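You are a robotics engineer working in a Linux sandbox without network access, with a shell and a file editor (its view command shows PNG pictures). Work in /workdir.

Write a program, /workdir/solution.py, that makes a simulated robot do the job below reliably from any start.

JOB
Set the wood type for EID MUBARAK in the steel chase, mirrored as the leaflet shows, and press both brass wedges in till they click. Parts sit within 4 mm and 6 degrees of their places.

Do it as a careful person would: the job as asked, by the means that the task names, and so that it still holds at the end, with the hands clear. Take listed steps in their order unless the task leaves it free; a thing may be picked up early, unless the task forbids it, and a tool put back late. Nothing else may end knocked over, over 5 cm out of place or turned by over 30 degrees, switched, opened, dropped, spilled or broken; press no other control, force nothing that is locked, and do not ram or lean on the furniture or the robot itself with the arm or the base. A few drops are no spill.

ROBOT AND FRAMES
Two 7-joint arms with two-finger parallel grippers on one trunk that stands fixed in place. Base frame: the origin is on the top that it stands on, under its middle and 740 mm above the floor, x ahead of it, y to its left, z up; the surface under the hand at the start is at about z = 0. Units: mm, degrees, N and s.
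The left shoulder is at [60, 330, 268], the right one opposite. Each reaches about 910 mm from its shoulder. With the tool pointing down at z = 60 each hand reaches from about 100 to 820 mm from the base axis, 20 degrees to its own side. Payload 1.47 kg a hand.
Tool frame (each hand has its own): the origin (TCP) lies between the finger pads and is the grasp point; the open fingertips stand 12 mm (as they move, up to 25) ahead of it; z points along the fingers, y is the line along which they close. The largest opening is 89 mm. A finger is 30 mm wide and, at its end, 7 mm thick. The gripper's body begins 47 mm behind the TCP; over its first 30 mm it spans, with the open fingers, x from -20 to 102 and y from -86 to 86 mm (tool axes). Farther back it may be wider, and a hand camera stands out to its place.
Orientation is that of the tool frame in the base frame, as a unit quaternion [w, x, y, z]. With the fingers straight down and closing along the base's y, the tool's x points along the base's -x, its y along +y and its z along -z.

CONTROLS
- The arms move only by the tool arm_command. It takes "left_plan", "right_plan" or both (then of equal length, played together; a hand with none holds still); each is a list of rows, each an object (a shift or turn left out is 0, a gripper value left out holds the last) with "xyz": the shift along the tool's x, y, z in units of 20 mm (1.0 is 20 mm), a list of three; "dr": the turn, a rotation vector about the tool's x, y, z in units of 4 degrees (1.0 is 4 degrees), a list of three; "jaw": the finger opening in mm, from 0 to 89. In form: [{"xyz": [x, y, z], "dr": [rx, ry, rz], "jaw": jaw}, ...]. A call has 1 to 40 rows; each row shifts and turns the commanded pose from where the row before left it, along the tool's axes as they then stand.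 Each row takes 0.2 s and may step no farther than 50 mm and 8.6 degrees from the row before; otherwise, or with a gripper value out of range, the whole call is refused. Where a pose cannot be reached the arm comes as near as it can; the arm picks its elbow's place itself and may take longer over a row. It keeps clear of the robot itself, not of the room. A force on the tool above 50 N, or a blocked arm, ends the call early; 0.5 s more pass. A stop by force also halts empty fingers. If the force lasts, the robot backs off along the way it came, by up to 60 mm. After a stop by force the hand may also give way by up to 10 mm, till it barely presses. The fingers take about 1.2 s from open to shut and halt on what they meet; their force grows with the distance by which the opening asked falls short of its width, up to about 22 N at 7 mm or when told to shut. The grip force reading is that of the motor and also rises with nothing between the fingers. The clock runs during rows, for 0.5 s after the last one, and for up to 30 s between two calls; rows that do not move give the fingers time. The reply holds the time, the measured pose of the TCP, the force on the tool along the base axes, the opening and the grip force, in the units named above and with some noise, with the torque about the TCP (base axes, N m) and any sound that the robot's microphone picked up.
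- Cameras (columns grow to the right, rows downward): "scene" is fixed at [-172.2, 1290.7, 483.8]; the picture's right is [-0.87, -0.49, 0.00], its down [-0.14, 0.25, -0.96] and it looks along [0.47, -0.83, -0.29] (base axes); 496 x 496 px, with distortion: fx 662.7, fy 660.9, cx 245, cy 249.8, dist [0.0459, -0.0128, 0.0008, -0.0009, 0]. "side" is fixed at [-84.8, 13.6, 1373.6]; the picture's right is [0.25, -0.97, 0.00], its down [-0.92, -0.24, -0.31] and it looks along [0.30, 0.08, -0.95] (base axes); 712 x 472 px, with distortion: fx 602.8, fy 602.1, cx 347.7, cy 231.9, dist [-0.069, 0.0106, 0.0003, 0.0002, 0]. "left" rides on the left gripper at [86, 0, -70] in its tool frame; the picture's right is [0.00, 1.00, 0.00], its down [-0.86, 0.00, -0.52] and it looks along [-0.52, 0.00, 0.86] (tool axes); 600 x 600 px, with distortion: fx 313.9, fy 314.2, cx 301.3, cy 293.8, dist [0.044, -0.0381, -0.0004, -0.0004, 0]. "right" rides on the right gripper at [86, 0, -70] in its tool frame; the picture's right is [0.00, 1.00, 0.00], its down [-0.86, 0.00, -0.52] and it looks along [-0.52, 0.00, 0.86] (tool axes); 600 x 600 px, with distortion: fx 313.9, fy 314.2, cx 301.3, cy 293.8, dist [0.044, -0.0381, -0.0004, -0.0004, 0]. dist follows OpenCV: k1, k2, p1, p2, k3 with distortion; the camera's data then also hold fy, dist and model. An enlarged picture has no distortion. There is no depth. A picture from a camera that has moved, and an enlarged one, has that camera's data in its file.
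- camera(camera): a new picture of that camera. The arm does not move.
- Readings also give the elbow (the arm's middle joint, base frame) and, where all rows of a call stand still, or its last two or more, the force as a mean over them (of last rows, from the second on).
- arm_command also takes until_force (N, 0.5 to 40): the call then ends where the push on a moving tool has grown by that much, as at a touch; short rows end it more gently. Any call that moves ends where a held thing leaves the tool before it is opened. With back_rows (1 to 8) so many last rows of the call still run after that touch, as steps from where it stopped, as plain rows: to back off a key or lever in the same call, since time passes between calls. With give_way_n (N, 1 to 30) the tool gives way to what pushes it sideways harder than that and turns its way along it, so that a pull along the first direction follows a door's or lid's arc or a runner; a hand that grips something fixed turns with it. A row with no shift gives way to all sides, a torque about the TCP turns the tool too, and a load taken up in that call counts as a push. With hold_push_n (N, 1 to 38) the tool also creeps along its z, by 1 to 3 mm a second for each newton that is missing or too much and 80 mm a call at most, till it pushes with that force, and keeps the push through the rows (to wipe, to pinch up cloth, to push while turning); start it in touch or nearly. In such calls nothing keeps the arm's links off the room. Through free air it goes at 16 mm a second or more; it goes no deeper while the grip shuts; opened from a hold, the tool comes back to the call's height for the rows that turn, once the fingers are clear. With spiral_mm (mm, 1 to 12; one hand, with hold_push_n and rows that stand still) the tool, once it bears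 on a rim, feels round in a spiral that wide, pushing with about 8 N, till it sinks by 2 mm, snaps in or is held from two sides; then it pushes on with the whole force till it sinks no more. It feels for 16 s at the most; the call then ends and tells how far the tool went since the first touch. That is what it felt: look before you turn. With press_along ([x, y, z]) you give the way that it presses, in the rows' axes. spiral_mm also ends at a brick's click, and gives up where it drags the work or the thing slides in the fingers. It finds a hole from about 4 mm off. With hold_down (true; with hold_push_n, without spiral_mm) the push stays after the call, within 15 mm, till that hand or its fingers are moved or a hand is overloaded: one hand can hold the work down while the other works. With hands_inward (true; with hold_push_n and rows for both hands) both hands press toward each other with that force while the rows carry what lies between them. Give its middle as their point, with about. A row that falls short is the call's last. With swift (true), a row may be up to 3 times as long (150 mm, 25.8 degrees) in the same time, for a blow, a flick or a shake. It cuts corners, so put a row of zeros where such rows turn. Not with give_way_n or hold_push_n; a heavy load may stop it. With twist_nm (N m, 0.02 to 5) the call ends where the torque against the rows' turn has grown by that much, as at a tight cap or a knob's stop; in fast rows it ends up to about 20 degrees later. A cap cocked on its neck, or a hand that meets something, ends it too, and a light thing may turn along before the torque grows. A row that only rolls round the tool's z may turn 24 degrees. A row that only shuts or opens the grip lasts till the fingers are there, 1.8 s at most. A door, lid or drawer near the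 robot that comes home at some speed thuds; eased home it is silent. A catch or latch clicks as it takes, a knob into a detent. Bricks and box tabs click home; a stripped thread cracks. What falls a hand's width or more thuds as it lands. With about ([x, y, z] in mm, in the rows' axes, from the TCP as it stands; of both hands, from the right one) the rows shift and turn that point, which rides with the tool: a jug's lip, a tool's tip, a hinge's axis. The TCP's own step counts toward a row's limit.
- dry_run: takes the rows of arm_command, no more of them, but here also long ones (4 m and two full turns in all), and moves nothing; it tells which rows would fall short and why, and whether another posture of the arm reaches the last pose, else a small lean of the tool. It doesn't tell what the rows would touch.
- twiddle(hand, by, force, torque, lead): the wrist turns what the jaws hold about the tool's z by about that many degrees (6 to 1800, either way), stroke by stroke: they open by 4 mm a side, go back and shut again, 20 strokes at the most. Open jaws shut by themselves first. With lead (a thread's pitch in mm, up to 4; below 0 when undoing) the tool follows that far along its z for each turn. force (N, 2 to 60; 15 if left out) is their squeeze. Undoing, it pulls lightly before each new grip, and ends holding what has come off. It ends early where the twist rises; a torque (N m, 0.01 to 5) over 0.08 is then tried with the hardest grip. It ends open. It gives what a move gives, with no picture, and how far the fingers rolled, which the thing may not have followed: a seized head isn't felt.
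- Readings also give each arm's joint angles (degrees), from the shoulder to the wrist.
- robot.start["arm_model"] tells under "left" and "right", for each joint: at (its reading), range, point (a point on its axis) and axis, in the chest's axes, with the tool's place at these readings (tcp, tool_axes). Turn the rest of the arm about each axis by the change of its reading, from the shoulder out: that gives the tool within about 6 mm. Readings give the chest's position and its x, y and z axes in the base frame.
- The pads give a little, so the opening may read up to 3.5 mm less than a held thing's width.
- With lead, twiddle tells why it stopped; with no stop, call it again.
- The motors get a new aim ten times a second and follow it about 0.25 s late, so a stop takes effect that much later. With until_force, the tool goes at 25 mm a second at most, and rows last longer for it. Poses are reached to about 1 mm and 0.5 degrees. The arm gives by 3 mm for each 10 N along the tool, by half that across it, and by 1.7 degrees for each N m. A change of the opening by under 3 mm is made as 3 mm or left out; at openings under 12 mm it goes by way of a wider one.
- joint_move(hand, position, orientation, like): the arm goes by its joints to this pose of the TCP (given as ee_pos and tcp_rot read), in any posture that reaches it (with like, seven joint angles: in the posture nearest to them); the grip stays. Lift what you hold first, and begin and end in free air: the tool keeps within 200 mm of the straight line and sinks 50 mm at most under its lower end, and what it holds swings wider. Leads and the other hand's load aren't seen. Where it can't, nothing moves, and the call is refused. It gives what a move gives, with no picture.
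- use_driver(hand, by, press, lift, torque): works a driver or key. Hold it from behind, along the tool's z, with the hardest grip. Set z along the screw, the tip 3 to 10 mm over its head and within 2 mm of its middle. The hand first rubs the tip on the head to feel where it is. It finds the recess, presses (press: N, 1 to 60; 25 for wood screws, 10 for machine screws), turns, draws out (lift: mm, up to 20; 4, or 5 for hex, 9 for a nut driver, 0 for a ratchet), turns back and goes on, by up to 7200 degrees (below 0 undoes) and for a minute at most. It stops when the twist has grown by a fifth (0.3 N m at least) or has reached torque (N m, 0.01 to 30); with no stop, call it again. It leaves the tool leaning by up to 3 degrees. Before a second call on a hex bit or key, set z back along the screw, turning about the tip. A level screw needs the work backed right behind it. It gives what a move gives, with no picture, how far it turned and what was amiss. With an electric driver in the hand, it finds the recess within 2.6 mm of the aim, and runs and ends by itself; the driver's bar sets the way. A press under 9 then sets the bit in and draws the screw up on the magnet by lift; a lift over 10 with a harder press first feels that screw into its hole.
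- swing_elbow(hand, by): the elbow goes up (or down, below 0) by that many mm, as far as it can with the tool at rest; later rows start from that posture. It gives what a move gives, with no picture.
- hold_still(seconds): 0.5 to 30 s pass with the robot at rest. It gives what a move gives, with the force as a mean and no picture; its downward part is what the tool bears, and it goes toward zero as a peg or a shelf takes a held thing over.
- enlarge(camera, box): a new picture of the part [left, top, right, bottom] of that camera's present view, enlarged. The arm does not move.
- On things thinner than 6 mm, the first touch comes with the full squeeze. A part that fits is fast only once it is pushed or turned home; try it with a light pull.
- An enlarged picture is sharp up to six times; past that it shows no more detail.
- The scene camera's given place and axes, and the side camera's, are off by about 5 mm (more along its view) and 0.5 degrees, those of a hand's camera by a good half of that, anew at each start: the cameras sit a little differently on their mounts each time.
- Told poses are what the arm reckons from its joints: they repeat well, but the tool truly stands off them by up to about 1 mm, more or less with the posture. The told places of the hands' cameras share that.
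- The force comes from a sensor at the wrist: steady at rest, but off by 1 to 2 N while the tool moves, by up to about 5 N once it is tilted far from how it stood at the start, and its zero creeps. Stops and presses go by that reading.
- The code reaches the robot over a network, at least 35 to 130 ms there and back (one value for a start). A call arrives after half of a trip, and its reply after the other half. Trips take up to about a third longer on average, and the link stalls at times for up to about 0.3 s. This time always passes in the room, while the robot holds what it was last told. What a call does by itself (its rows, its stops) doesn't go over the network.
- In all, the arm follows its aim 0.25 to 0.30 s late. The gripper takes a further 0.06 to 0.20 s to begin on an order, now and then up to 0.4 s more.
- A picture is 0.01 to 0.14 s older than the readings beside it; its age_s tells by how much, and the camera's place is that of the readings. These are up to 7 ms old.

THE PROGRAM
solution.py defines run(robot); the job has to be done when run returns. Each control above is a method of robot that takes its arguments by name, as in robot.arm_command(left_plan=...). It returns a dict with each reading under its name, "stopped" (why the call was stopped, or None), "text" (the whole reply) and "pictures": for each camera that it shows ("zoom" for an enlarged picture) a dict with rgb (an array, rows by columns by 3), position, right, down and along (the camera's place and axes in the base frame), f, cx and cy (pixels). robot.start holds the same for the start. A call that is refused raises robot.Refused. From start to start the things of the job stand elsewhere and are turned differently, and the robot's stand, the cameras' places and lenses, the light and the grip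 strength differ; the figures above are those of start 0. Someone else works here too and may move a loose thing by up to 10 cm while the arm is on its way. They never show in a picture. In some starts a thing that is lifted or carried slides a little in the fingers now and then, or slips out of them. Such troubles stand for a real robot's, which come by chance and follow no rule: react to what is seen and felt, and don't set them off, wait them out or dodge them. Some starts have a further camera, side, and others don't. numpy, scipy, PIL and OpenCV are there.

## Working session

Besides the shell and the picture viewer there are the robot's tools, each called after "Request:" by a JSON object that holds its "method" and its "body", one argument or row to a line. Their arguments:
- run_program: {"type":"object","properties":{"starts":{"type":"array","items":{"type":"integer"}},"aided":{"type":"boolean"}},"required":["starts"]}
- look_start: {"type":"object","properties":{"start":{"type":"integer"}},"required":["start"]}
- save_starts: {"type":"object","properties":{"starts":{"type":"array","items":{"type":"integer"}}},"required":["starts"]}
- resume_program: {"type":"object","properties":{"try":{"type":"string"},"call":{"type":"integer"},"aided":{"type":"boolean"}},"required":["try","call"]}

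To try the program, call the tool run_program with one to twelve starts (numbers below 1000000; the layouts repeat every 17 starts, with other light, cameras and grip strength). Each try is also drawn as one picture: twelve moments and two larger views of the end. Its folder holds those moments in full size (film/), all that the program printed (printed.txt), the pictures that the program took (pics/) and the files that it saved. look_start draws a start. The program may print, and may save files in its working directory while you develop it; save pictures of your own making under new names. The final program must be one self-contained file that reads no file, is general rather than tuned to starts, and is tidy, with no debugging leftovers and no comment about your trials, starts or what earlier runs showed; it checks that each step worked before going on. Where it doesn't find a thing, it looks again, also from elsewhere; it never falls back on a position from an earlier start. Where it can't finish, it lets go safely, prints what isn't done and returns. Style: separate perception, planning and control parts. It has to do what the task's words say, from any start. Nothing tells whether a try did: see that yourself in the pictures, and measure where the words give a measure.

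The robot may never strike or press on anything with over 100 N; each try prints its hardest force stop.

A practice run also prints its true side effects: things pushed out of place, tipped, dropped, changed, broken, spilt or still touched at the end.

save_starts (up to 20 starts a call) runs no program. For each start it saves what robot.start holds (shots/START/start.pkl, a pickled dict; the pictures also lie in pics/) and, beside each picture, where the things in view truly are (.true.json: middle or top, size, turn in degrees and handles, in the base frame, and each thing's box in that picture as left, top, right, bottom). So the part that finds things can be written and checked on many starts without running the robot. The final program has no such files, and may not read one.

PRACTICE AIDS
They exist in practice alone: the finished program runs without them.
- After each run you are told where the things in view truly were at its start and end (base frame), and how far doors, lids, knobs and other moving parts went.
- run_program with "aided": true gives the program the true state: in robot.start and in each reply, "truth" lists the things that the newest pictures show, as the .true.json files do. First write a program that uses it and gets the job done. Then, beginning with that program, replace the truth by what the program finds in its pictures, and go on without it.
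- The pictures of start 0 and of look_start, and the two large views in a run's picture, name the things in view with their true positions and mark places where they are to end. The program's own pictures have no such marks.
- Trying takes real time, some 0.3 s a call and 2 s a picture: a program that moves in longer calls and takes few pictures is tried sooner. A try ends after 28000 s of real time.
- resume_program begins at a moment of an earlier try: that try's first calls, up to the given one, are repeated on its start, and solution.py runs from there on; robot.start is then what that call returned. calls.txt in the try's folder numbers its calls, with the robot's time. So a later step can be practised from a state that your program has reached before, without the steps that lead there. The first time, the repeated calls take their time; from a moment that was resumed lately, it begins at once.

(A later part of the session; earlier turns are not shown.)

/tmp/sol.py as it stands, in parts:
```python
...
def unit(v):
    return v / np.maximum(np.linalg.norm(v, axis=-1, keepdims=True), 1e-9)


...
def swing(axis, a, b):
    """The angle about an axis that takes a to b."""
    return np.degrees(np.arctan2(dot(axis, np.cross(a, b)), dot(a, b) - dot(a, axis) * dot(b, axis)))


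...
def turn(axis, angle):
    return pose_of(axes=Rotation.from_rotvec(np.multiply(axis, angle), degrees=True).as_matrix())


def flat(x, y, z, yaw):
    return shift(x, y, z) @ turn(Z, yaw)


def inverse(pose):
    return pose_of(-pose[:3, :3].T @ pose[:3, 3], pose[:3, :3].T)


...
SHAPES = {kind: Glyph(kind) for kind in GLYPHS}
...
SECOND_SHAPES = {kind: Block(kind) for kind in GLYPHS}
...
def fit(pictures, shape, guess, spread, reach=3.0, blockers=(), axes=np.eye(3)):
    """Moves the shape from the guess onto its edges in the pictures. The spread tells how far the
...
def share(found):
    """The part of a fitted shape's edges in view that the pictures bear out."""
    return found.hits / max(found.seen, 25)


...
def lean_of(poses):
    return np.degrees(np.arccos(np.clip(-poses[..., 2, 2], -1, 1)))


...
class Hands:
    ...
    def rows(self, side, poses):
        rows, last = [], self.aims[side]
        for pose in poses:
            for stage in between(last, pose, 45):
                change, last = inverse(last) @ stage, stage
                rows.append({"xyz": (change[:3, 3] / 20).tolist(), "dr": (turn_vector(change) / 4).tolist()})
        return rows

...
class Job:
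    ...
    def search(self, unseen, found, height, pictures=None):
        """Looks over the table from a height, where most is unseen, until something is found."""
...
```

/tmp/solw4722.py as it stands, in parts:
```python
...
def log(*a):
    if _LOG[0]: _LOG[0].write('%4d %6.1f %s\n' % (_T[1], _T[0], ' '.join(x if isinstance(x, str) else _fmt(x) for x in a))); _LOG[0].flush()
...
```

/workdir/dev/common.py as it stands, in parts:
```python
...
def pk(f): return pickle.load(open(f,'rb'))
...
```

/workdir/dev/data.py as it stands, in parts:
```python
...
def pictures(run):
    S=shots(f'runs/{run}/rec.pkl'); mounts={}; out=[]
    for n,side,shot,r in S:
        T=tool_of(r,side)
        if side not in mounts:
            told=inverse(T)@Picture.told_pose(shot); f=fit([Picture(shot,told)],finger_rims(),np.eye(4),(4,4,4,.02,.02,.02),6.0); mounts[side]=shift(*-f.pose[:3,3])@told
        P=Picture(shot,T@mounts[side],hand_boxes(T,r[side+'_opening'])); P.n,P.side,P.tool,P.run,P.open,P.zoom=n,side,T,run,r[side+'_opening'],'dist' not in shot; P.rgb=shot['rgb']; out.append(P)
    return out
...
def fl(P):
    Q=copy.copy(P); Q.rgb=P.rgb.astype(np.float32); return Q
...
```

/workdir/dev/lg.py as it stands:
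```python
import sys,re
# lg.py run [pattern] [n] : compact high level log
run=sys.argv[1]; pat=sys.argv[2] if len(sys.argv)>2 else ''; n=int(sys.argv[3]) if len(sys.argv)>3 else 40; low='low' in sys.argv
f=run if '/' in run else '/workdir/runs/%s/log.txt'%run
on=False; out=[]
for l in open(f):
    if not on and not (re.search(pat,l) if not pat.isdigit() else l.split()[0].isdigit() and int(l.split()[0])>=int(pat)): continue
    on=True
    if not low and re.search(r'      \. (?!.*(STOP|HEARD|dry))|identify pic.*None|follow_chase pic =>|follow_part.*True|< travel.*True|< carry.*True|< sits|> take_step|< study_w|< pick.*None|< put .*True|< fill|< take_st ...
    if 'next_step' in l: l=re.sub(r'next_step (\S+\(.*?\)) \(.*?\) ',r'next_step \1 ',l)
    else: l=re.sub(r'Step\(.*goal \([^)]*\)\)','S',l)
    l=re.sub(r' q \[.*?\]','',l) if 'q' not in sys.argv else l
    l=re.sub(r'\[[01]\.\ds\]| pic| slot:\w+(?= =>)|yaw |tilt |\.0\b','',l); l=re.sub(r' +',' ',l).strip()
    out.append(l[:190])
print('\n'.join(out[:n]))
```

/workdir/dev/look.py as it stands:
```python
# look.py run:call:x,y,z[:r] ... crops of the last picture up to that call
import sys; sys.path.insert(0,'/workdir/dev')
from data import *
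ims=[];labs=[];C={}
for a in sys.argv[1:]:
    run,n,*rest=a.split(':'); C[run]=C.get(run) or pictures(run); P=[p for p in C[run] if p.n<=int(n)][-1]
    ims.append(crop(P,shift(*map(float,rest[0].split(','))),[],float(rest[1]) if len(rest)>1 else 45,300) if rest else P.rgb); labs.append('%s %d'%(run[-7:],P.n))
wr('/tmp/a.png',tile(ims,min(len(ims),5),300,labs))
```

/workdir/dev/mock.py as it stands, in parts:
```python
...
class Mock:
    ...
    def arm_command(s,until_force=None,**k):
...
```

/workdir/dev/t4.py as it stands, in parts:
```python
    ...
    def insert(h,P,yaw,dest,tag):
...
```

View /tmp/a.png

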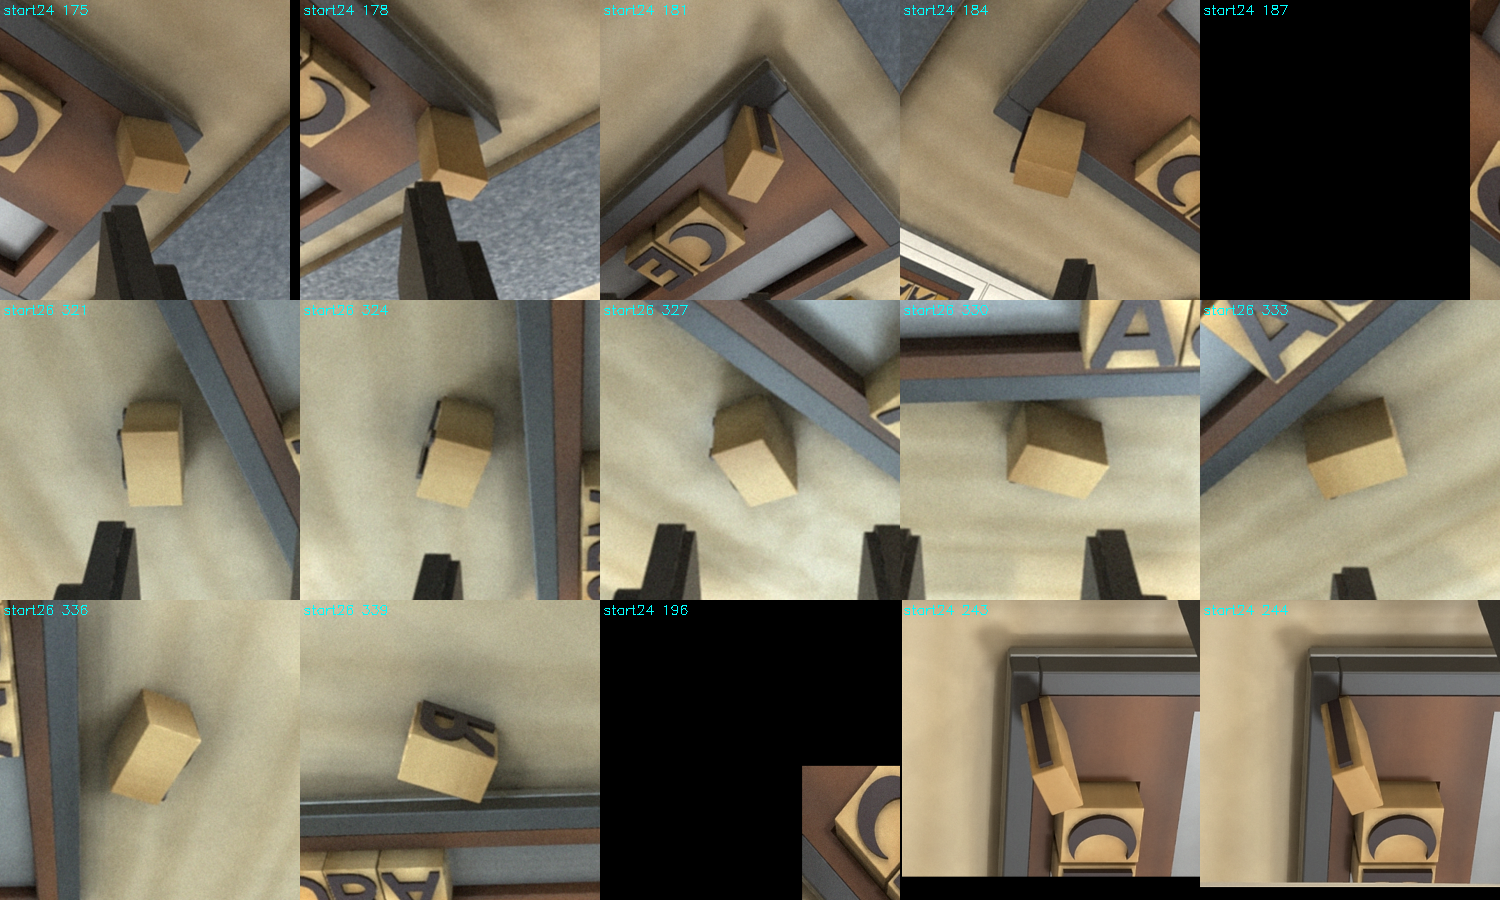

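```bash
cd /workdir; grep -E "follow_chase|follow_held|STOP|< lower|HEARD|< carry" runs/020_start22/log.txt | awk '$1>=408 && $1<=434' | sed -E 's/Step\(.*\)\) /S /; s/ +/ /g; s/yaw |tilt |\[[0-9.]+s\]//g; s/q \[[^]]*\]//; s/STOP stopped in (row [0-9]+).*/STOP \1/' | cut -c1-150; grep -E "next_step R" runs/020_start22/log.txt | cut -c1-260;  echo; python3 dev/lg.py 020_start22 160 32 | cut -c1-170
```

```text
 410 644.2 < carry left R(172.6 167.8 60.7 -87.9 0.4) (172.6 163.1 90.8 -87.7 149.9) (172.6 163.1 46.8 -87.7 149.9) => True  
 412 645.4 < follow_held pic R(173.0 167.0 61.2 -88.1 2.3) (172.8 163.1 90.8 -87.8 149.8) => True  
 412 645.4 < follow_chase pic => True  (201.2 144.9 0.2 -88.0 0.3)
 413 648.8 . arm left n=13 [173.1, 166.3, 57.2] o=34.0 F [1.6, -0.8, 0.1]  STOP row 12
 414 651.5 . arm left n=15 [173.0, 165.3, 55.3] o=34.0 F [0.8, -0.7, -0.4]  STOP row 10
 415 653.8 . arm left n=12 [173.6, 166.0, 55.5] o=34.0 F [1.2, -0.8, 0.0]  STOP row 8
 416 655.9 . arm left n=13 [173.5, 166.1, 55.5] o=34.0 F [0.9, -0.1, 0.6]  STOP row 7
 417 657.0 < lower R(174.1 168.6 60.3 -88.0 0.9) S (172.8 165.9 46.1 -87.5 152.6) => False  
 419 658.0 < carry left R(173.4 168.3 60.3 -88.1 0.9) (172.8 165.9 90.1 -87.5 152.6) (172.8 165.9 46.1 -87.5 152.6) => True  
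 421 659.2 < follow_held pic R(173.6 168.9 60.8 -86.8 3.1) (173.1 166.7 89.6 -87.6 152.6) => True  
 421 659.2 < follow_chase pic => True  (201.2 145.0 0.0 -88.1 0.2)
 422 662.5 . arm left n=13 [172.9, 168.3, 56.0] o=34.0 F [0.7, -0.1, -0.4]  STOP row 11
 423 665.0 . arm left n=15 [173.1, 167.1, 55.2] o=34.0 F [0.7, -0.8, 0.5]  STOP row 9
 424 667.1 . arm left n=13 [173.2, 167.8, 55.1] o=34.0 F [0.4, -0.9, -0.2]  STOP row 7
 425 669.2 . arm left n=13 [173.3, 167.5, 55.2] o=34.0 F [0.9, -1.0, 0.5]  STOP row 7
 426 670.3 < lower R(173.3 168.3 60.2 -88.2 0.8) S (173.4 167.7 45.1 -89.6 155.4) => False  
 428 671.3 < carry left R(174.1 170.0 60.3 -88.2 0.8) (174.1 169.2 89.1 -89.6 155.4) (174.1 169.2 45.1 -89.6 155.4) => True  
 430 672.5 < follow_held pic R(174.3 170.6 59.1 -88.6 1.7) (174.1 170.1 89.0 -89.6 155.4) => True  
 430 672.5 < follow_chase pic => True  (201.1 144.3 0.2 -88.0 0.1)
 431 675.7 . arm left n=13 [173.9, 170.6, 57.2] o=34.0 F [0.6, -0.6, -0.5]  STOP row 12
 432 678.4 . arm left n=15 [173.3, 169.9, 56.0] o=34.4 F [0.5, -0.7, -0.5]  STOP row 10
 433 680.7 . arm left n=13 [173.6, 170.5, 56.0] o=34.4 F [0.8, 0.0, 0.1]  STOP row 8
 434 682.8 . arm left n=13 [173.6, 170.4, 56.0] o=34.4 F [0.9, 0.1, 0.2]  STOP row 7
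 400  627.4   < next_step R(317.6 243.9 11.5 yaw -10.2 tilt 0.0) (172.8 164.4 16.7 yaw -87.9 tilt 0.4) [] => Step(11.2 left (1, 30, 1) final=True g=[ 4.7  0.  30.1] open 47 goal (172.8 164.4 16.7 yaw -87.9 tilt 0.4)) [1.1s] 
 466  728.8   < next_step R(417.7 32.5 13.9 yaw -90.4 tilt 0.2) (172.5 165.1 16.5 yaw -88.0 tilt 0.1) [[left [1 30 1] True] [left [1 30 1] True]] => Step(10.9 right (1, 15, 0) final=True g=[-3.8  0.  28.4] open 47 goal (172.5 165.1 16.5 yaw -88.0 tilt 0.1)) [1

161 271.4 . arm left n=13 [226.6, 184.5, 54.8] o=34 F [0.6, -0.5, -0.5] STOP stopped in row 12 (left hand): the force on the tool changed by as much as was asked; the com
163 276 < lower star(227 184.7 17.1 -87.9 0.6) S (226.8 183.9 45.2 -88.2 150.6) => True
167 280 < misfit D(228.2 154.8 17.4 -88.6 0.9) => [[0, -0, 1.2] 0.82]
167 280 < misfit I(229.1 134.6 17.3 -88 0.5) => [[0.5, 0.1, 1.1] 0.15]
167 280 < misfit star(227.5 186.2 17.3 -88.7 0.8) => [[-1.6, 0.4, 0.9] 0.99]
167 280 > check list5
170 284.7 < misfit star(227.3 183.9 15.6 -88.4 0.8) => [[-2.6, 0.1, 0.9] 0.89]
170 284.7 < misfit D(228.1 152.7 16.3 -88.2 0.7) => [[-1.2, -0.4, 1.3] 0.69]
170 284.7 < misfit E(230.1 113.6 16.8 -87.8 0.3) => [[0.3, -0.1, 1.4] 0.39]
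170 284.7 < misfit crescent(231.5 87.1 16.5 -87.5 0.2) => [[0, 0.2, 0.9] 0.57]
170 284.7 < misfit I(229.2 132.4 16.3 -87.8 0) => [[-0.7, -0.2, 1.1] 0.56]
170 284.7 < check list5 => False
170 284.7 > fill slot:star
170 284.7 < misfit star(227.3 183.9 15.6 -88.4 0.8) => [[-2.6, 0.1, 0.9] 0.89]
170 284.7 < next_step star(227.3 183.9 15.6 -88.4 0.8) [] => Step(8.2 right (1, 0, 0) final=True g=[-2. 0. 26.4] open 47 goal (227.3 181.3 14.8 -87.6 0.5))
176 297.3 < misfit D(226.2 154.4 17.3 -88.1 0.2) => [[-1.6, -0.1, 1.3] 0.61]
176 297.3 < misfit E(228.3 115.4 17.4 -87.6 0.3) => [[-0.2, 0.3, 1.4] 0.28]
176 297.3 < misfit crescent(229.7 88.4 16.7 -87.5 0.1) => [[0, 0.4, 0.7] 0.11]
176 297.3 < misfit I(227.3 134 17 -87.9 0.6) => [[-0.9, 0.1, 1] 0.73]
187 314.3 < lower star(225.4 183.5 16.5 -87.6 0.3) S (226.5 188 41.7 92.3 178.9) => True
191 318.1 < misfit D(226.2 153.9 17.1 -87.4 0.3) => [[-1, 0.1, 1.2] 0.18]
191 318.1 < misfit E(228.3 115.5 17.1 -87.7 0.2) => [[-0.1, 0.4, 1.3] 0.26]
191 318.1 < misfit crescent(229.6 88.4 16.3 -87.9 0.1) => [[0.2, 0.5, 0.6] 0.57]
191 318.1 < misfit I(227.3 134.1 16.8 -87.7 0.9) => [[-1, 0.2, 1] 0.74]
191 318.1 < misfit star(225.6 183 16.4 -87.4 0.3) => [[-0.2, 0.8, 0.4] 0.09]
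191 318.1 > check list5
194 322.2 < misfit star(225.8 183.8 16.2 -87.6 0.3) => [[-0.4, 0.9, 0.2] 0.08]
194 322.2 < misfit D(226.1 154.1 16.9 -87.5 0.2) => [[-0.5, 0, 1.1] 0.45]
194 322.2 < misfit E(228.1 115.7 16.9 -87.8 0.3) => [[0.3, 0.3, 1.1] 0.60]
194 322.2 < misfit I(227.2 134.3 16.8 -87.8 0) => [[-0.5, 0.2, 0.9] 0.39]
197 325.4 < misfit star(226.6 184.4 14.9 -87.7 0.1) => [[-1.5, 1.2, 0.2] 0.32]
197 325.4 < misfit D(226.8 154.5 15.8 -87.3 0.3) => [[-1.4, 0.1, 1.1] 0.17]
```

```bash
cd /workdir; python3 dev/lg.py 020_start17 188 400 | awk '$1<=222' | grep -vE "misfit [A-Zcs]" | cut -c1-150; echo; grep -E "follow_chase|follow_held|STOP|< lower|HEARD" runs/020_start31/log.txt | awk '$1>=384 && $1<=402' | sed -E 's/Step\(.*\)\) /S /; s/ +/ /g; s/yaw |tilt |\[[0-9.]+s\]//g; s/q \[[^]]*\]//; s/STOP stopped in (row [0-9]+).*/STOP \1/' | cut -c1-150;  echo; grep -E "follow_chase|follow_held|STOP|< lower|HEARD" runs/020_start17/log.txt | awk '$1>=318 && $1<=332' | sed -E 's/Step\(.*\)\) /S /; s/ +/ /g; s/yaw |tilt |\[[0-9.]+s\]//g; s/q \[[^]]*\]//; s/STOP stopped in (row [0-9]+).*/STOP \1/' | cut -c1-150
```

```text
190 305.1 < lower wedge(368 96 9.5 76.8 0) S (373.2 117.8 28.9 -102.8 122.2) => True
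194 308.8 < misfit wedge(368.8 95.8 10.2 76.9 0.2) => [[158.2, -166.1, -4.5] 72.51]
194 308.8 < next_step wedge(368.8 95.8 10.2 76.9 0.2) [] => Step(12.1 right (1, 15, 1) final=True g=[-3.5 0. 29.3] open 47 goal (198.4 249.5 15 4.3 0.
210 336.2 < lower wedge(198.4 248.3 15.8 4.2 0.3) S (194.5 248.2 44.6 4.4 167) => True
214 339.6 < misfit wedge(199.4 248.5 16 4 0.3) => [[1.1, 0.3, 1.2] 0.60]
214 339.6 > press wedge(199.4 248.5 16 4 0.3)
215 342 < travel right [72.3, 32.3, 2.4, 90.9, 9.3, 60.7, 65.3] (189 247.7 117.5 4.2 170) => False
216 342.9 < travel right [51.8, 35.4, 28.4, 90.9, -7.5, 60.5, 75.7] (189 247.7 117.5 4.2 170) => False
217 343.7 < travel right [35.7, 44.3, 51.4, 90, -26.2, 64.3, 86.9] (189 247.7 117.5 4.2 170) => False
218 344.6 < travel right [72.3, 32.3, 2.4, 90.9, 9.3, 60.7, 65.3] (189 247.7 117.5 4.2 170) => False
219 345.5 < travel right [51.8, 35.4, 28.4, 90.9, -7.5, 60.5, 75.7] (189 247.7 117.5 4.2 170) => False
220 346.3 < travel right [35.7, 44.3, 51.4, 90, -26.2, 64.3, 86.9] (189 247.7 117.5 4.2 170) => False
220 346.3 < press wedge(199.4 248.5 16 4 0.3) => False
220 346.3 > is_fast wedge(199.4 248.5 16 4 0.3)
220 346.3 < clearing wedge(199.4 248.5 16 4 0.3) [] => S

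 387 592.0 < follow_held pic wedge(302.0 284.2 60.6 -90.0 0.7) (302.3 286.8 88.6 89.8 165.0) => True  
 387 592.0 < follow_chase pic => True  (328.6 180.2 -0.5 -90.1 0.1)
 388 595.0 . arm right n=13 [301.3, 283.7, 66.4] o=33.5 F [0.1, 0.2, 0.4]  STOP row 9
 389 596.0 < lower wedge(301.1 281.6 58.9 -90.1 0.3) S (301.0 283.2 43.0 89.7 164.3) => False  
 393 598.2 < follow_held pic wedge(300.7 279.4 58.0 -90.0 1.7) (300.9 282.5 86.8 89.8 164.8) => True  
 393 598.2 < follow_chase pic => True  (328.8 179.8 -0.5 -90.2 0.1)
 394 601.0 . arm right n=13 [300.9, 283.5, 66.3] o=33.5 F [0.2, 0.2, 0.9]  STOP row 9
 395 602.0 < lower wedge(300.6 281.2 58.9 -90.0 0.3) S (301.4 282.8 43.8 89.7 163.1) => False  
 399 604.1 < follow_held pic wedge(302.2 280.7 59.1 -90.6 1.0) (302.4 283.0 87.6 89.2 163.2) => True  
 399 604.1 < follow_chase pic => True  (328.6 180.1 -0.5 -90.2 0.1)
 400 607.8 < lower wedge(301.7 282.4 16.0 -90.2 0.1) S (302.0 284.2 43.5 89.7 162.3) => True  

 320 499.5 < follow_held pic B(296.6 199.1 60.9 4.1 5.1) (292.1 199.0 88.3 4.2 179.6) => True  
 320 499.5 < follow_chase pic => True  (263.6 225.4 -0.9 4.2 0.2)
 321 503.3 . arm right n=13 [288.3, 199.2, 45.7] o=34.0 F [0.5, -0.5, 0.4]  STOP row 13
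 325 508.2 < lower B(294.6 199.0 53.4 4.3 0.2) S (288.6 199.3 42.6 4.4 174.6) => False  
 329 510.4 < follow_held pic B(295.2 200.2 59.6 4.2 0.7) (288.6 199.7 86.8 4.5 174.6) => True  
 329 510.4 < follow_chase pic => True  (264.3 225.5 -0.9 4.1 0.2)
```

```bash
cd /workdir; cat src/21_space.py; grep calibrate runs/020_start22/log.txt | cut -c1-100; python3 dev/look.py 020_start22:412:173,165,30:60 020_start22:421:173,165,30:60 020_start22:439:173,165,30:60 020_start22:448:173,165,30:60 020_start22:457:173,165,30:60
```

```text
# ---- Free space, and ways through it ----

JOINT_SPEED = 46.0
WALL_BEHIND_LEAFLET = 190.0


def between(start, end, step=25.0, long_way=False):
    """Poses from the start (left out) to the end, on a straight line."""
    twist = turn_vector(end @ inverse(start))
    half = np.radians(np.linalg.norm(twist)) / 2
    yaw = 2 * np.degrees(np.arctan2(np.sin(half) * unit(twist)[2], np.cos(half)))
    lean = turn_vector(turn(Z, -yaw) @ end @ inverse(start))
    yaw -= 360 * np.sign(yaw) * long_way
    count = int(np.ceil(max(distance(start, end) / step, np.hypot(yaw, np.linalg.norm(lean)) / 8, 1e-3)))
    parts = np.arange(1, count + 1) / count
    poses = np.repeat(start[None], count, 0)
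    poses[:, :3, :3] = spin(Z, parts * yaw) @ spin(lean, parts) @ start[:3, :3]
    poses[:, :3, 3] += np.outer(parts, end[:3, 3] - start[:3, 3])
    return poses


def ball_gaps(balls, others):
    apart = np.sqrt(np.maximum(np.sum(balls[..., :, None, :3] ** 2, -1) + np.sum(others[..., None, :, :3] ** 2, -1)
                               - 2 * balls[..., :3] @ others[..., :3].swapaxes(-1, -2), 0))
    return (apart - balls[..., :, None, 3] - others[..., None, :, 3]).min((-1, -2))


def backdrop(leaflet):
    """Boxes for the leaflet on its stand and for the wall behind it, each with the gap to keep."""
    width, height = LEAFLET_SIZE
    sheet = leaflet @ turn(X, -LEAFLET_LEAN) @ shift(0, 60, height / 2)
    wall = leaflet @ shift(0, WALL_BEHIND_LEAFLET + 1000, 0)
    return [(Box(sheet, np.array([width / 2, 60, height / 2])), 9.0), (Box(wall, np.array([4000, 1000, 4000])), 25.0)]


class Space:
    """The room that one arm has. Its measures tell the slack in mm; below zero something is too near."""

    def __init__(self, arm, tall, low, balls, opening=FULL_OPENING, load=None):
        self.arm, self.tall, self.low, self.balls = arm, tall, low, balls
        self.hand = np.vstack([BODY_BALLS, finger_balls(opening)])
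        self.load = None if load is None else np.pad(corners(load), ((0, 0), (0, 1)))

    def hand_slack(self, poses, loaded=False):
        hand = np.vstack([self.hand, self.load]) if loaded and self.load is not None else self.hand
        balls = placed_balls(poses, hand)
        centres, radii = balls[..., :3], balls[..., 3]
        bulky = np.minimum(radii, 4)
        slack = centres[..., 2] - radii - bulky - 2
        for box, gap in self.tall:
            slack = np.minimum(slack, box_distance(box, centres) - radii - gap)
        near = centres[..., 2] - radii < 60
        if near.any():
            points, margins, least = centres[near], radii[near] + bulky[near] + 1, slack[near]
            around = Box(shift(*(points.max(0) + points.min(0)) / 2), np.ptp(points, axis=0) / 2 + 60)
            for box in self.low:
                if box_distance(around, box.pose[:3, 3]) < np.linalg.norm(box.half):
                    least = np.minimum(least, box_distance(box, points) - margins)
            slack[near] = least
        return np.minimum(slack.min(-1), ball_gaps(balls, np.vstack([self.balls, self.arm.column])) - 6)

    def arm_slack(self, postures):
        balls = self.arm.balls(postures)
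        centres, radii = balls[..., :3], balls[..., 3]
        slack = centres[..., 2] - radii - 45
        for box, gap in self.tall:
            slack = np.minimum(slack, box_distance(box, centres) - radii - gap - 12)
        outer = np.concatenate([placed_balls(self.arm.forward(postures)[0], BODY_BALLS), balls[..., -4:, :]], -2)
        return np.min([slack.min(-1), ball_gaps(balls, self.balls) - 10, ball_gaps(outer, balls[..., :4, :]) + 5,
                       ball_gaps(balls[..., -6:, :], self.arm.column)], 0)

    def slack(self, postures):
        return np.minimum(self.arm_slack(postures), self.hand_slack(self.arm.forward(postures)[0], True))

    def stances(self, pose, onward=(), most=14):
        """Postures at a pose from which the arm can also go on through the onward poses, with those that
        it ends in and the costs."""
        postures = self.arm.postures(pose)
        costs = self.arm.discomfort(postures) if len(postures) else np.zeros(0)
        if len(postures):
            costs[self.arm_slack(postures) < 0] = np.inf
        chosen = []
        while len(chosen) < most and costs.min(initial=np.inf) < 25:
            chosen.append(postures[costs.argmin()])
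            costs[np.abs(postures - chosen[-1]).max(1) < 18] = np.inf
        if not chosen:
            return np.zeros((0, 7)), np.zeros((0, 7)), np.zeros(0)
        way, through = self.arm.follow(np.array(chosen), [pose, *onward])
        through &= self.arm_slack(way).min(1) > 0
        first, last = way[through, 0], way[through, -1]
        return first, last, (self.arm.discomfort(way[:, 0]) + self.arm.discomfort(way[:, -1]))[through] / 2

    def can_follow(self, posture, poses):
        way, through = self.arm.follow(posture[None], poses)
        return through[0] and self.arm_slack(way).min() > min(-5, self.arm_slack(posture) - 5)

    def level_route(self, posture, start, goal, onward):
        """Tool poses that lead to the goal without a change of posture, and leave the arm able to go on."""
        least = min(4, self.hand_slack(np.array([start, goal]), True).min() - 1)
        outward = unit(((start + goal)[:3, 3] / 2 - self.arm.shoulder) * (1, 1, 0))
        routes = []
        for long_way in (False, True)[:1 + (angle_between(start, goal) > 70)]:
            for bulge in (0 * Z, 30 * Z, 60 * X, 70 * outward, -60 * X + 30 * Z, 130 * X, 150 * outward, 110 * Z):
                poses = between(start, goal, 34, long_way)
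                poses[:, :3, 3] += np.outer(np.sin(np.pi * np.arange(1, len(poses) + 1) / len(poses)), bulge)
                if len(poses) * 14 < np.linalg.norm(bulge) or self.hand_slack(poses, True).min() < least:
                    continue
                way, through = self.arm.follow(posture[None], [*poses, *onward])
                if through[0] and self.arm_slack(way).min() > min(0, self.arm_slack(posture) - 2):
                    routes.append((0.2 * len(poses) + self.arm.discomfort(way[0, -1]), poses))
                    break
        return min(routes, key=lambda route: route[0], default=(np.inf, None))

    def tool_way(self, start, end):
        """Tool poses that take the arm from one posture to about another as a joint move would, or None."""
        parts = np.linspace(0, 1, int(np.abs(end - start).max() / 5) + 2)[1:]
        poses = self.arm.forward(start + np.outer(parts, end - start))[0]
        way, through = self.arm.follow(start[None], poses)
        is_like = through[0] and np.abs(way[0, -1] - end).max() < 35
        return poses if is_like and self.can_follow(start, poses) else None

    def joint_way_is_free(self, start, end, least):
        parts = np.linspace(0, 1, int(np.abs(end - start).max() / 4) + 3)
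        postures = start + np.outer(parts, end - start)
        places = self.arm.forward(postures)[0][:, :3, 3]
        way = unit(places[-1] - places[0])
        astray = places - places[0] - np.outer(np.clip((places - places[0]) @ way, 0, (places[-1] - places[0]) @ way), way)
        if np.linalg.norm(astray, axis=1).max() > 170 or places[:, 2].min() < min(places[[0, -1], 2]) - 35:
            return False
        from_ends = np.minimum(parts, 1 - parts) * np.abs(end - start).max()
        return bool(np.all(self.slack(postures) > least + np.minimum(0.5 * from_ends, 14)))

    def joint_route(self, start, goal, avoid=()):
        """Postures to pass by joint moves on the way to the goal, itself the last; None if none are found."""
        nodes = [start, goal]
        for posture in (start, goal):
            pose = self.arm.forward(posture)[0]
            outward = unit((pose[:3, 3] - self.arm.shoulder) * (1, 1, 0))
            for offset in (90 * Z, 180 * Z, 120 * Z + 80 * X, 120 * Z - 80 * X, 60 * Z + 110 * outward):
                way, through = self.arm.follow(posture[None], between(pose, shift(*offset) @ pose, 40))
                nodes += list(way[through, -1])
        for part in (0, 0.25, 0.5, 0.75, 1):
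            middle = start + part * (goal - start)
            tucked = np.array([middle[0], -25, 0, 120, 0, 85, middle[6]])
            nodes += [middle + share * (tucked - middle) for share in (0, 0.35, 1) if share or 0 < part < 1]
        chance = np.random.default_rng(len(avoid))
        nodes += list(start + chance.uniform(0, 1, (24, 1)) * (goal - start) + chance.normal(0, 25, (24, 7)))
        nodes = np.array(nodes)
        slack = self.slack(nodes)
        if slack[1] < -8:
            return None
        least = min(slack[0] - 1, slack[1] - 1, 0)
        nodes = nodes[(np.arange(len(nodes)) < 2) | (slack > least + 8) & (self.arm.spare(nodes) > 8)]
        times = np.abs(nodes[:, None] - nodes).max(-1) / JOINT_SPEED + 1
        queue, reached = [(0.0, 0.0, [0])], set()
        while queue:
            _, spent, route = heapq.heappop(queue)
            last, ends = route[-1], nodes[route[-2:]]
            if last in reached or len(route) > 1 and (
                    any(np.abs(ends - refused).max() < 8 for refused in avoid) or not self.joint_way_is_free(*ends, least)):
                continue
            if last == 1:
                return nodes[route[1:]]
            reached.add(last)
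            for k in set(range(len(nodes))) - reached:
                heapq.heappush(queue, (spent + times[last, k] + times[k, 1] * (k != 1), spent + times[last, k], route + [k]))
        return None
   0    0.0     < calibrate left [{'position': array([397.7, 419.7, 314.2]), 'right': array([-3.0e-0
   0    0.0     < calibrate right [{'position': array([296.3, -82.6, 381.7]), 'right': array([-1.8e-
```

View /tmp/a.png

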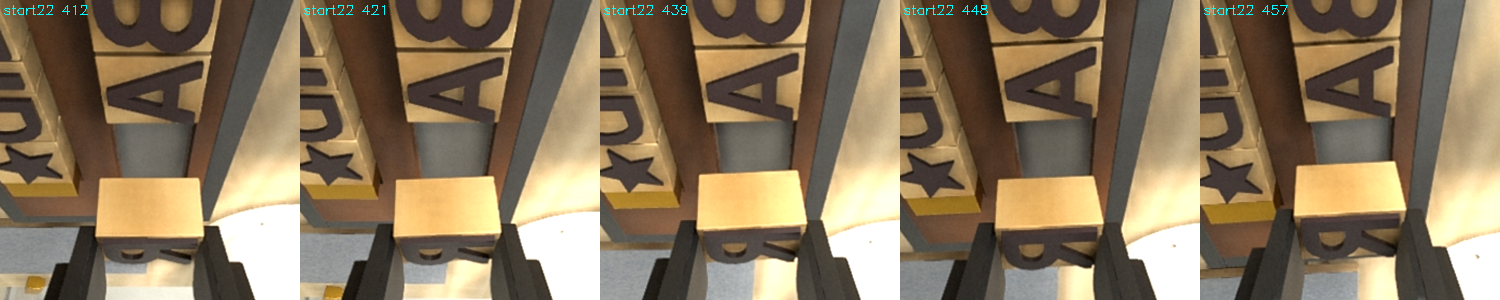

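```bash
cd /workdir; cat > dev/h1.py <<'EOF'
# collect in-hand pictures of final lowerings
import sys,re; sys.path.insert(0,'/workdir/dev')
from data import *
num=r'(-?[\d.]+)'; PO=r'\(%s %s %s yaw %s tilt %s\)'%((num,)*5)
out=[]
for d in sorted(glob.glob('/workdir/runs/015_*')+glob.glob('/workdir/runs/020_*')):
    run=d.split('/')[-1]; L=open(d+'/log.txt').read().split('\n'); P=None
    for i,l in enumerate(L):
        m=re.search(r'< follow_held pic (\w+)'+PO,l)
        if not m: continue
        c=re.search(r'follow_chase pic => True.*'+PO,L[i+1])
        if not c: continue
        j=next((j for j in range(i,min(i+14,len(L))) if '< lower' in L[j]),None)
        if j is None or any('follow_held' in x for x in L[i+1:j]): continue
        moves=[x for x in L[i:j] if '. arm' in x]
        P=P or {p.n:p for p in pictures(run)}
        n=int(l.split()[0]); e=re.findall(PO,L[j])[-1]
        out.append(dict(run=run,n=n,kind=m.group(1),pose=list(map(float,m.groups()[1:])),chase=list(map(float,c.groups())),pic=P[n],ok='=> True' in L[j],
            entry=list(map(float,e)),moves=[(eval(re.search(r'\[[^]]*\]',x).group(0)),'STOP' in x) for x in moves]))
pickle.dump(out,open('/tmp/held.pkl','wb')); print(len(out))
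EOF
OMP_NUM_THREADS=1 python3 dev/h1.py
cat > solution.py <<'EOF'
import numpy as np
from scipy.spatial.transform import Rotation
def run(robot):
    r = robot.start
    side = min(("left", "right"), key=lambda s: r[s + "_ee_pos"][2])
    print(side, r[side + "_ee_pos"], r[side + "_contact_force"])
    R = Rotation.from_quat(np.roll(r[side + "_tcp_rot"], -1)).as_matrix()
    down = R.T @ np.array([0, 0, -1.0])
    r = robot.arm_command(**{side + "_plan": [{}] * 2}, hold_push_n=8, spiral_mm=3, press_along=down.tolist())
    print(r["t"], r[side + "_ee_pos"], r[side + "_contact_force"], r[side + "_torque"], str(r["stopped"])[:300])
    print({k: v for k, v in r.items() if not k.startswith(("left", "right", "chest", "text", "pict"))})
EOF
```

```text
286
```

Request:
{"method": "resume_program", "body": {
  "try": "020_start22",
  "call": 414
}}

```text
start 22: the program ran to its end; ended at 657 s after 1 calls; force stops 0; side effects: type r is still touched; picture: runs/021_start22/film.png
truly, at the start (base frame, mm): steel type chase middle [199.0, 143.0, 8.0], turned -88.0 degrees; crescent type block middle [324.0, -44.0, 20.0], turned 74.0 degrees; letter e type block middle [353.0, 120.0, 12.0], turned 90.0 degrees; letter i type block middle [150.0, -173.0, 12.0], turned -113.0 degrees; letter d type block middle [383.0, 323.0, 20.0], turned 14.0 degrees; star type block middle [375.0, 444.0, 18.0], turned 56.0 degrees; letter m type block middle [139.0, -38.0, 12.0], turned -147.0 degrees; letter u type block middle [84.0, 442.0, 12.0], turned 39.0 degrees; letter b type block middle [377.0, -197.0, 12.0], turned 15.0 degrees; letter a type block middle [397.0, 59.0, 12.0], turned 57.0 degrees; letter r type block middle [318.0, 243.0, 12.0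], turned -11.0 degrees; letter a type block middle [193.0, -100.0, 20.0], turned 109.0 degrees; letter k type block middle [365.0, 187.0, 12.0], turned -87.0 degrees; brass wedge middle [303.0, 492.0, 8.0], turned 160.0 degrees; brass wedge middle [328.0, 34.0, 8.0], turned -168.0 degrees; type board middle [295.0, 368.0, 4.0], turned -90.0 degrees
truly, at the end (base frame, mm): steel type chase middle [199.0, 143.0, 8.0], turned -88.0 degrees; crescent type block middle [230.0, 89.0, 17.0], turned -88.0 degrees; letter e type block middle [229.0, 115.0, 17.0], turned -88.0 degrees; letter i type block middle [228.0, 133.0, 17.0], turned 92.0 degrees; letter d type block middle [227.0, 152.0, 17.0], turned -88.0 degrees; star type block middle [225.0, 182.0, 17.0], turned -88.0 degrees; letter m type block middle [175.0, 51.0, 17.0], turned -88.0 degrees; letter u type block middle [174.0, 83.0, 17.0], turned -88.0 degrees; letter b type block middle [173.0, 109.0, 17.0], turned -88.0 degrees; letter a type block middle [172.0, 137.0, 17.0], turned -88.0 degrees; letter r type block middle [170.0, 169.0, 17.0], turned -88.0 degrees; letter a type block middle [193.0, -100.0, 20.0], turned 109.0 degrees; letter k type block middle [365.0, 187.0, 12.0], turned -87.0 degrees; brass wedge middle [303.0, 492.0, 8.0], turned 160.0 degrees; brass wedge middle [225.0, 207.0, 15.0], turned 92.0 degrees; type board middle [295.0, 368.0, 4.0], turned -90.0 degrees
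left [173.2, 165.7, 56.4] [0.8, -0.6, 0.9]
656.9 [170.7, 166.5, 46.6] [1.1, -0.3, 0.6] [0.07, 0.13, 0.07] stopped in row 2 (left hand): it sank and bears again, or is held from two sides; the commanded pose is now the measured one
{'stopped': 'stopped in row 2 (left hand): it sank and bears again, or is held from two sides; the commanded pose is now the measured one', 't': 656.9, 'the left tool went since the first touch': [-2.4, 0.8, -9.7], 'stopped in row 2 (left hand)': 'it sank and bears again, or is held from two sides; the commanded pose is now the measured one'}
```

```bash
cd /workdir; grep -h calibrate runs/015_*/log.txt runs/020_*/log.txt | sed -E 's/.*calibrate (left|right).*=> (\w+).*/\1 \2/' | sort | uniq -c; grep -l "calibrate.*=> False" runs/0{15,20}_*/log.txt
cat > dev/h2.py <<'EOF'
import sys,re; sys.path.insert(0,'/workdir/dev')
from data import *
H=pk('/tmp/held.pkl'); rows={}
for h in H:
    if h['kind']=='wedge': continue
    P=fl(h['pic']); T=P.tool; x,y,z,yaw,_=h['pose']; g=flat(x,y,z,yaw)
    l=inverse(T)@g; l[1,3]=0
    ax=l[:3,1]*np.sign(l[1,1]); hinge=unit(np.cross(ax,Y)); l[:3,:3]=turn(hinge,swing(hinge,ax,Y))[:3,:3]@l[:3,:3]; g=T@l
    r=[]
    for sh in (SHAPES,SECOND_SHAPES):
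        f=max((fit([P],sh[h['kind']],g,(5,5,.7,.7,8,3),reach,axes=T[:3,:3]) for reach in (2.5,5)),key=merit); m=inverse(T)@f.pose
        r+=[m[1,3],np.degrees(m[0,1]*np.sign(m[1,1])),share(f)]
    rows.setdefault((h['run'],P.side),[]).append(r+[lean_of(T),any(s for _,s in h['moves'][:1])])
for k,v in rows.items():
    v=np.array(v); print(k[0][4:],k[1][0],len(v),'glyph y %5.2f±%.2f yaw %5.2f±%.2f sh %.2f | block y %5.2f±%.2f yaw %5.2f±%.2f sh %.2f | stops %d'%(
        np.median(v[:,0]),v[:,0].std(),np.median(v[:,1]),v[:,1].std(),v[:,2].mean(),np.median(v[:,3]),v[:,3].std(),np.median(v[:,4]),v[:,4].std(),v[:,5].mean(),v[:,7].sum()))
EOF
OMP_NUM_THREADS=1 python3 dev/h2.py
```

```text
     18 left True
     18 right True
start11 l 10 glyph y -0.03±0.06 yaw  0.18±0.15 sh 0.86 | block y -0.06±0.06 yaw  0.06±0.16 sh 0.86 | stops 0
start11 r 3 glyph y -0.19±0.06 yaw  0.38±0.01 sh 0.89 | block y -0.30±0.07 yaw  0.15±0.23 sh 0.90 | stops 1
start13 l 13 glyph y -0.08±0.05 yaw  0.09±0.16 sh 0.88 | block y -0.05±0.04 yaw  0.00±0.21 sh 0.89 | stops 4
start13 r 3 glyph y  0.07±0.03 yaw -0.23±0.35 sh 0.84 | block y  0.06±0.01 yaw -0.21±0.32 sh 0.90 | stops 0
start14 l 14 glyph y  0.10±0.07 yaw -0.31±0.34 sh 0.83 | block y  0.11±0.08 yaw -0.09±0.20 sh 0.88 | stops 6
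start14 r 4 glyph y  0.01±0.03 yaw -0.18±0.27 sh 0.80 | block y -0.01±0.02 yaw -0.03±0.28 sh 0.86 | stops 0
start15 l 10 glyph y -0.01±0.08 yaw -0.03±0.21 sh 0.87 | block y -0.06±0.05 yaw  0.01±0.23 sh 0.87 | stops 0
start15 r 3 glyph y -0.01±0.01 yaw -0.16±0.26 sh 0.86 | block y -0.06±0.02 yaw -0.18±0.32 sh 0.86 | stops 0
start16 r 7 glyph y  0.03±0.02 yaw -0.07±0.31 sh 0.93 | block y  0.05±0.04 yaw -0.22±0.17 sh 0.84 | stops 1
start16 l 6 glyph y  0.01±0.04 yaw -0.05±0.22 sh 0.84 | block y -0.01±0.09 yaw  0.07±0.25 sh 0.84 | stops 1
start4 r 4 glyph y -0.06±0.02 yaw  0.32±0.52 sh 0.82 | block y -0.04±0.03 yaw  0.01±0.16 sh 0.89 | stops 0
start4 l 12 glyph y  0.04±0.08 yaw  0.05±0.34 sh 0.77 | block y  0.03±0.06 yaw  0.11±0.35 sh 0.90 | stops 2
start6 l 5 glyph y -0.09±0.07 yaw -0.07±0.21 sh 0.89 | block y -0.09±0.04 yaw -0.18±0.23 sh 0.89 | stops 1
start6 r 10 glyph y -0.04±0.10 yaw  0.06±0.63 sh 0.83 | block y -0.05±0.03 yaw  0.01±0.10 sh 0.89 | stops 4
start8 l 14 glyph y  0.02±0.07 yaw -0.03±0.20 sh 0.87 | block y  0.03±0.06 yaw -0.02±0.23 sh 0.86 | stops 2
start17 l 8 glyph y -0.06±0.09 yaw -0.09±0.21 sh 0.85 | block y -0.07±0.06 yaw  0.11±0.23 sh 0.84 | stops 1
start17 r 5 glyph y  0.03±0.04 yaw -0.16±0.21 sh 0.79 | block y  0.05±0.02 yaw -0.21±0.12 sh 0.90 | stops 1
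start18 l 9 glyph y  0.04±0.08 yaw -0.29±0.24 sh 0.83 | block y  0.03±0.02 yaw -0.22±0.24 sh 0.88 | stops 2
start18 r 3 glyph y  0.24±0.09 yaw -0.25±0.24 sh 0.79 | block y  0.16±0.08 yaw -0.42±0.28 sh 0.86 | stops 0
start19 l 8 glyph y -0.00±0.08 yaw -0.12±0.21 sh 0.89 | block y  0.02±0.06 yaw -0.08±0.20 sh 0.87 | stops 1
start19 r 4 glyph y -0.18±0.02 yaw  0.39±0.24 sh 0.82 | block y -0.18±0.03 yaw  0.24±0.10 sh 0.89 | stops 1
start20 r 3 glyph y  0.03±0.02 yaw -0.24±0.18 sh 0.91 | block y  0.06±0.02 yaw -0.32±0.22 sh 0.89 | stops 0
start20 l 10 glyph y  0.10±0.37 yaw -0.25±0.25 sh 0.87 | block y  0.14±0.07 yaw -0.29±0.19 sh 0.89 | stops 0
start22 l 13 glyph y -0.27±0.10 yaw  0.59±1.15 sh 0.80 | block y -0.24±0.06 yaw  0.48±1.20 sh 0.86 | stops 12
start22 r 7 glyph y  0.08±0.08 yaw -0.00±0.41 sh 0.85 | block y -0.04±0.08 yaw  0.09±0.37 sh 0.88 | stops 1
start24 l 4 glyph y  0.17±0.01 yaw -0.32±0.32 sh 0.78 | block y  0.13±0.04 yaw -0.29±0.09 sh 0.86 | stops 2
start26 l 7 glyph y -0.02±0.04 yaw  0.05±0.24 sh 0.80 | block y -0.00±0.05 yaw  0.23±0.29 sh 0.88 | stops 4
start26 r 7 glyph y  0.17±0.10 yaw -0.24±0.23 sh 0.79 | block y  0.20±0.06 yaw -0.05±0.39 sh 0.81 | stops 1
start27 r 6 glyph y -0.05±0.08 yaw  0.30±0.20 sh 0.88 | block y -0.06±0.07 yaw  0.15±0.17 sh 0.87 | stops 0
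start27 l 6 glyph y  0.26±0.03 yaw -0.60±0.32 sh 0.80 | block y  0.25±0.05 yaw -0.59±0.19 sh 0.88 | stops 2
start29 l 14 glyph y  0.02±0.10 yaw -0.15±0.23 sh 0.90 | block y  0.01±0.09 yaw -0.11±0.21 sh 0.89 | stops 1
start31 l 8 glyph y -0.05±0.10 yaw  0.17±0.22 sh 0.87 | block y -0.07±0.05 yaw  0.12±0.25 sh 0.86 | stops 2
start31 r 4 glyph y -0.01±0.16 yaw -0.09±0.07 sh 0.79 | block y -0.03±0.02 yaw -0.16±0.07 sh 0.84 | stops 0
```

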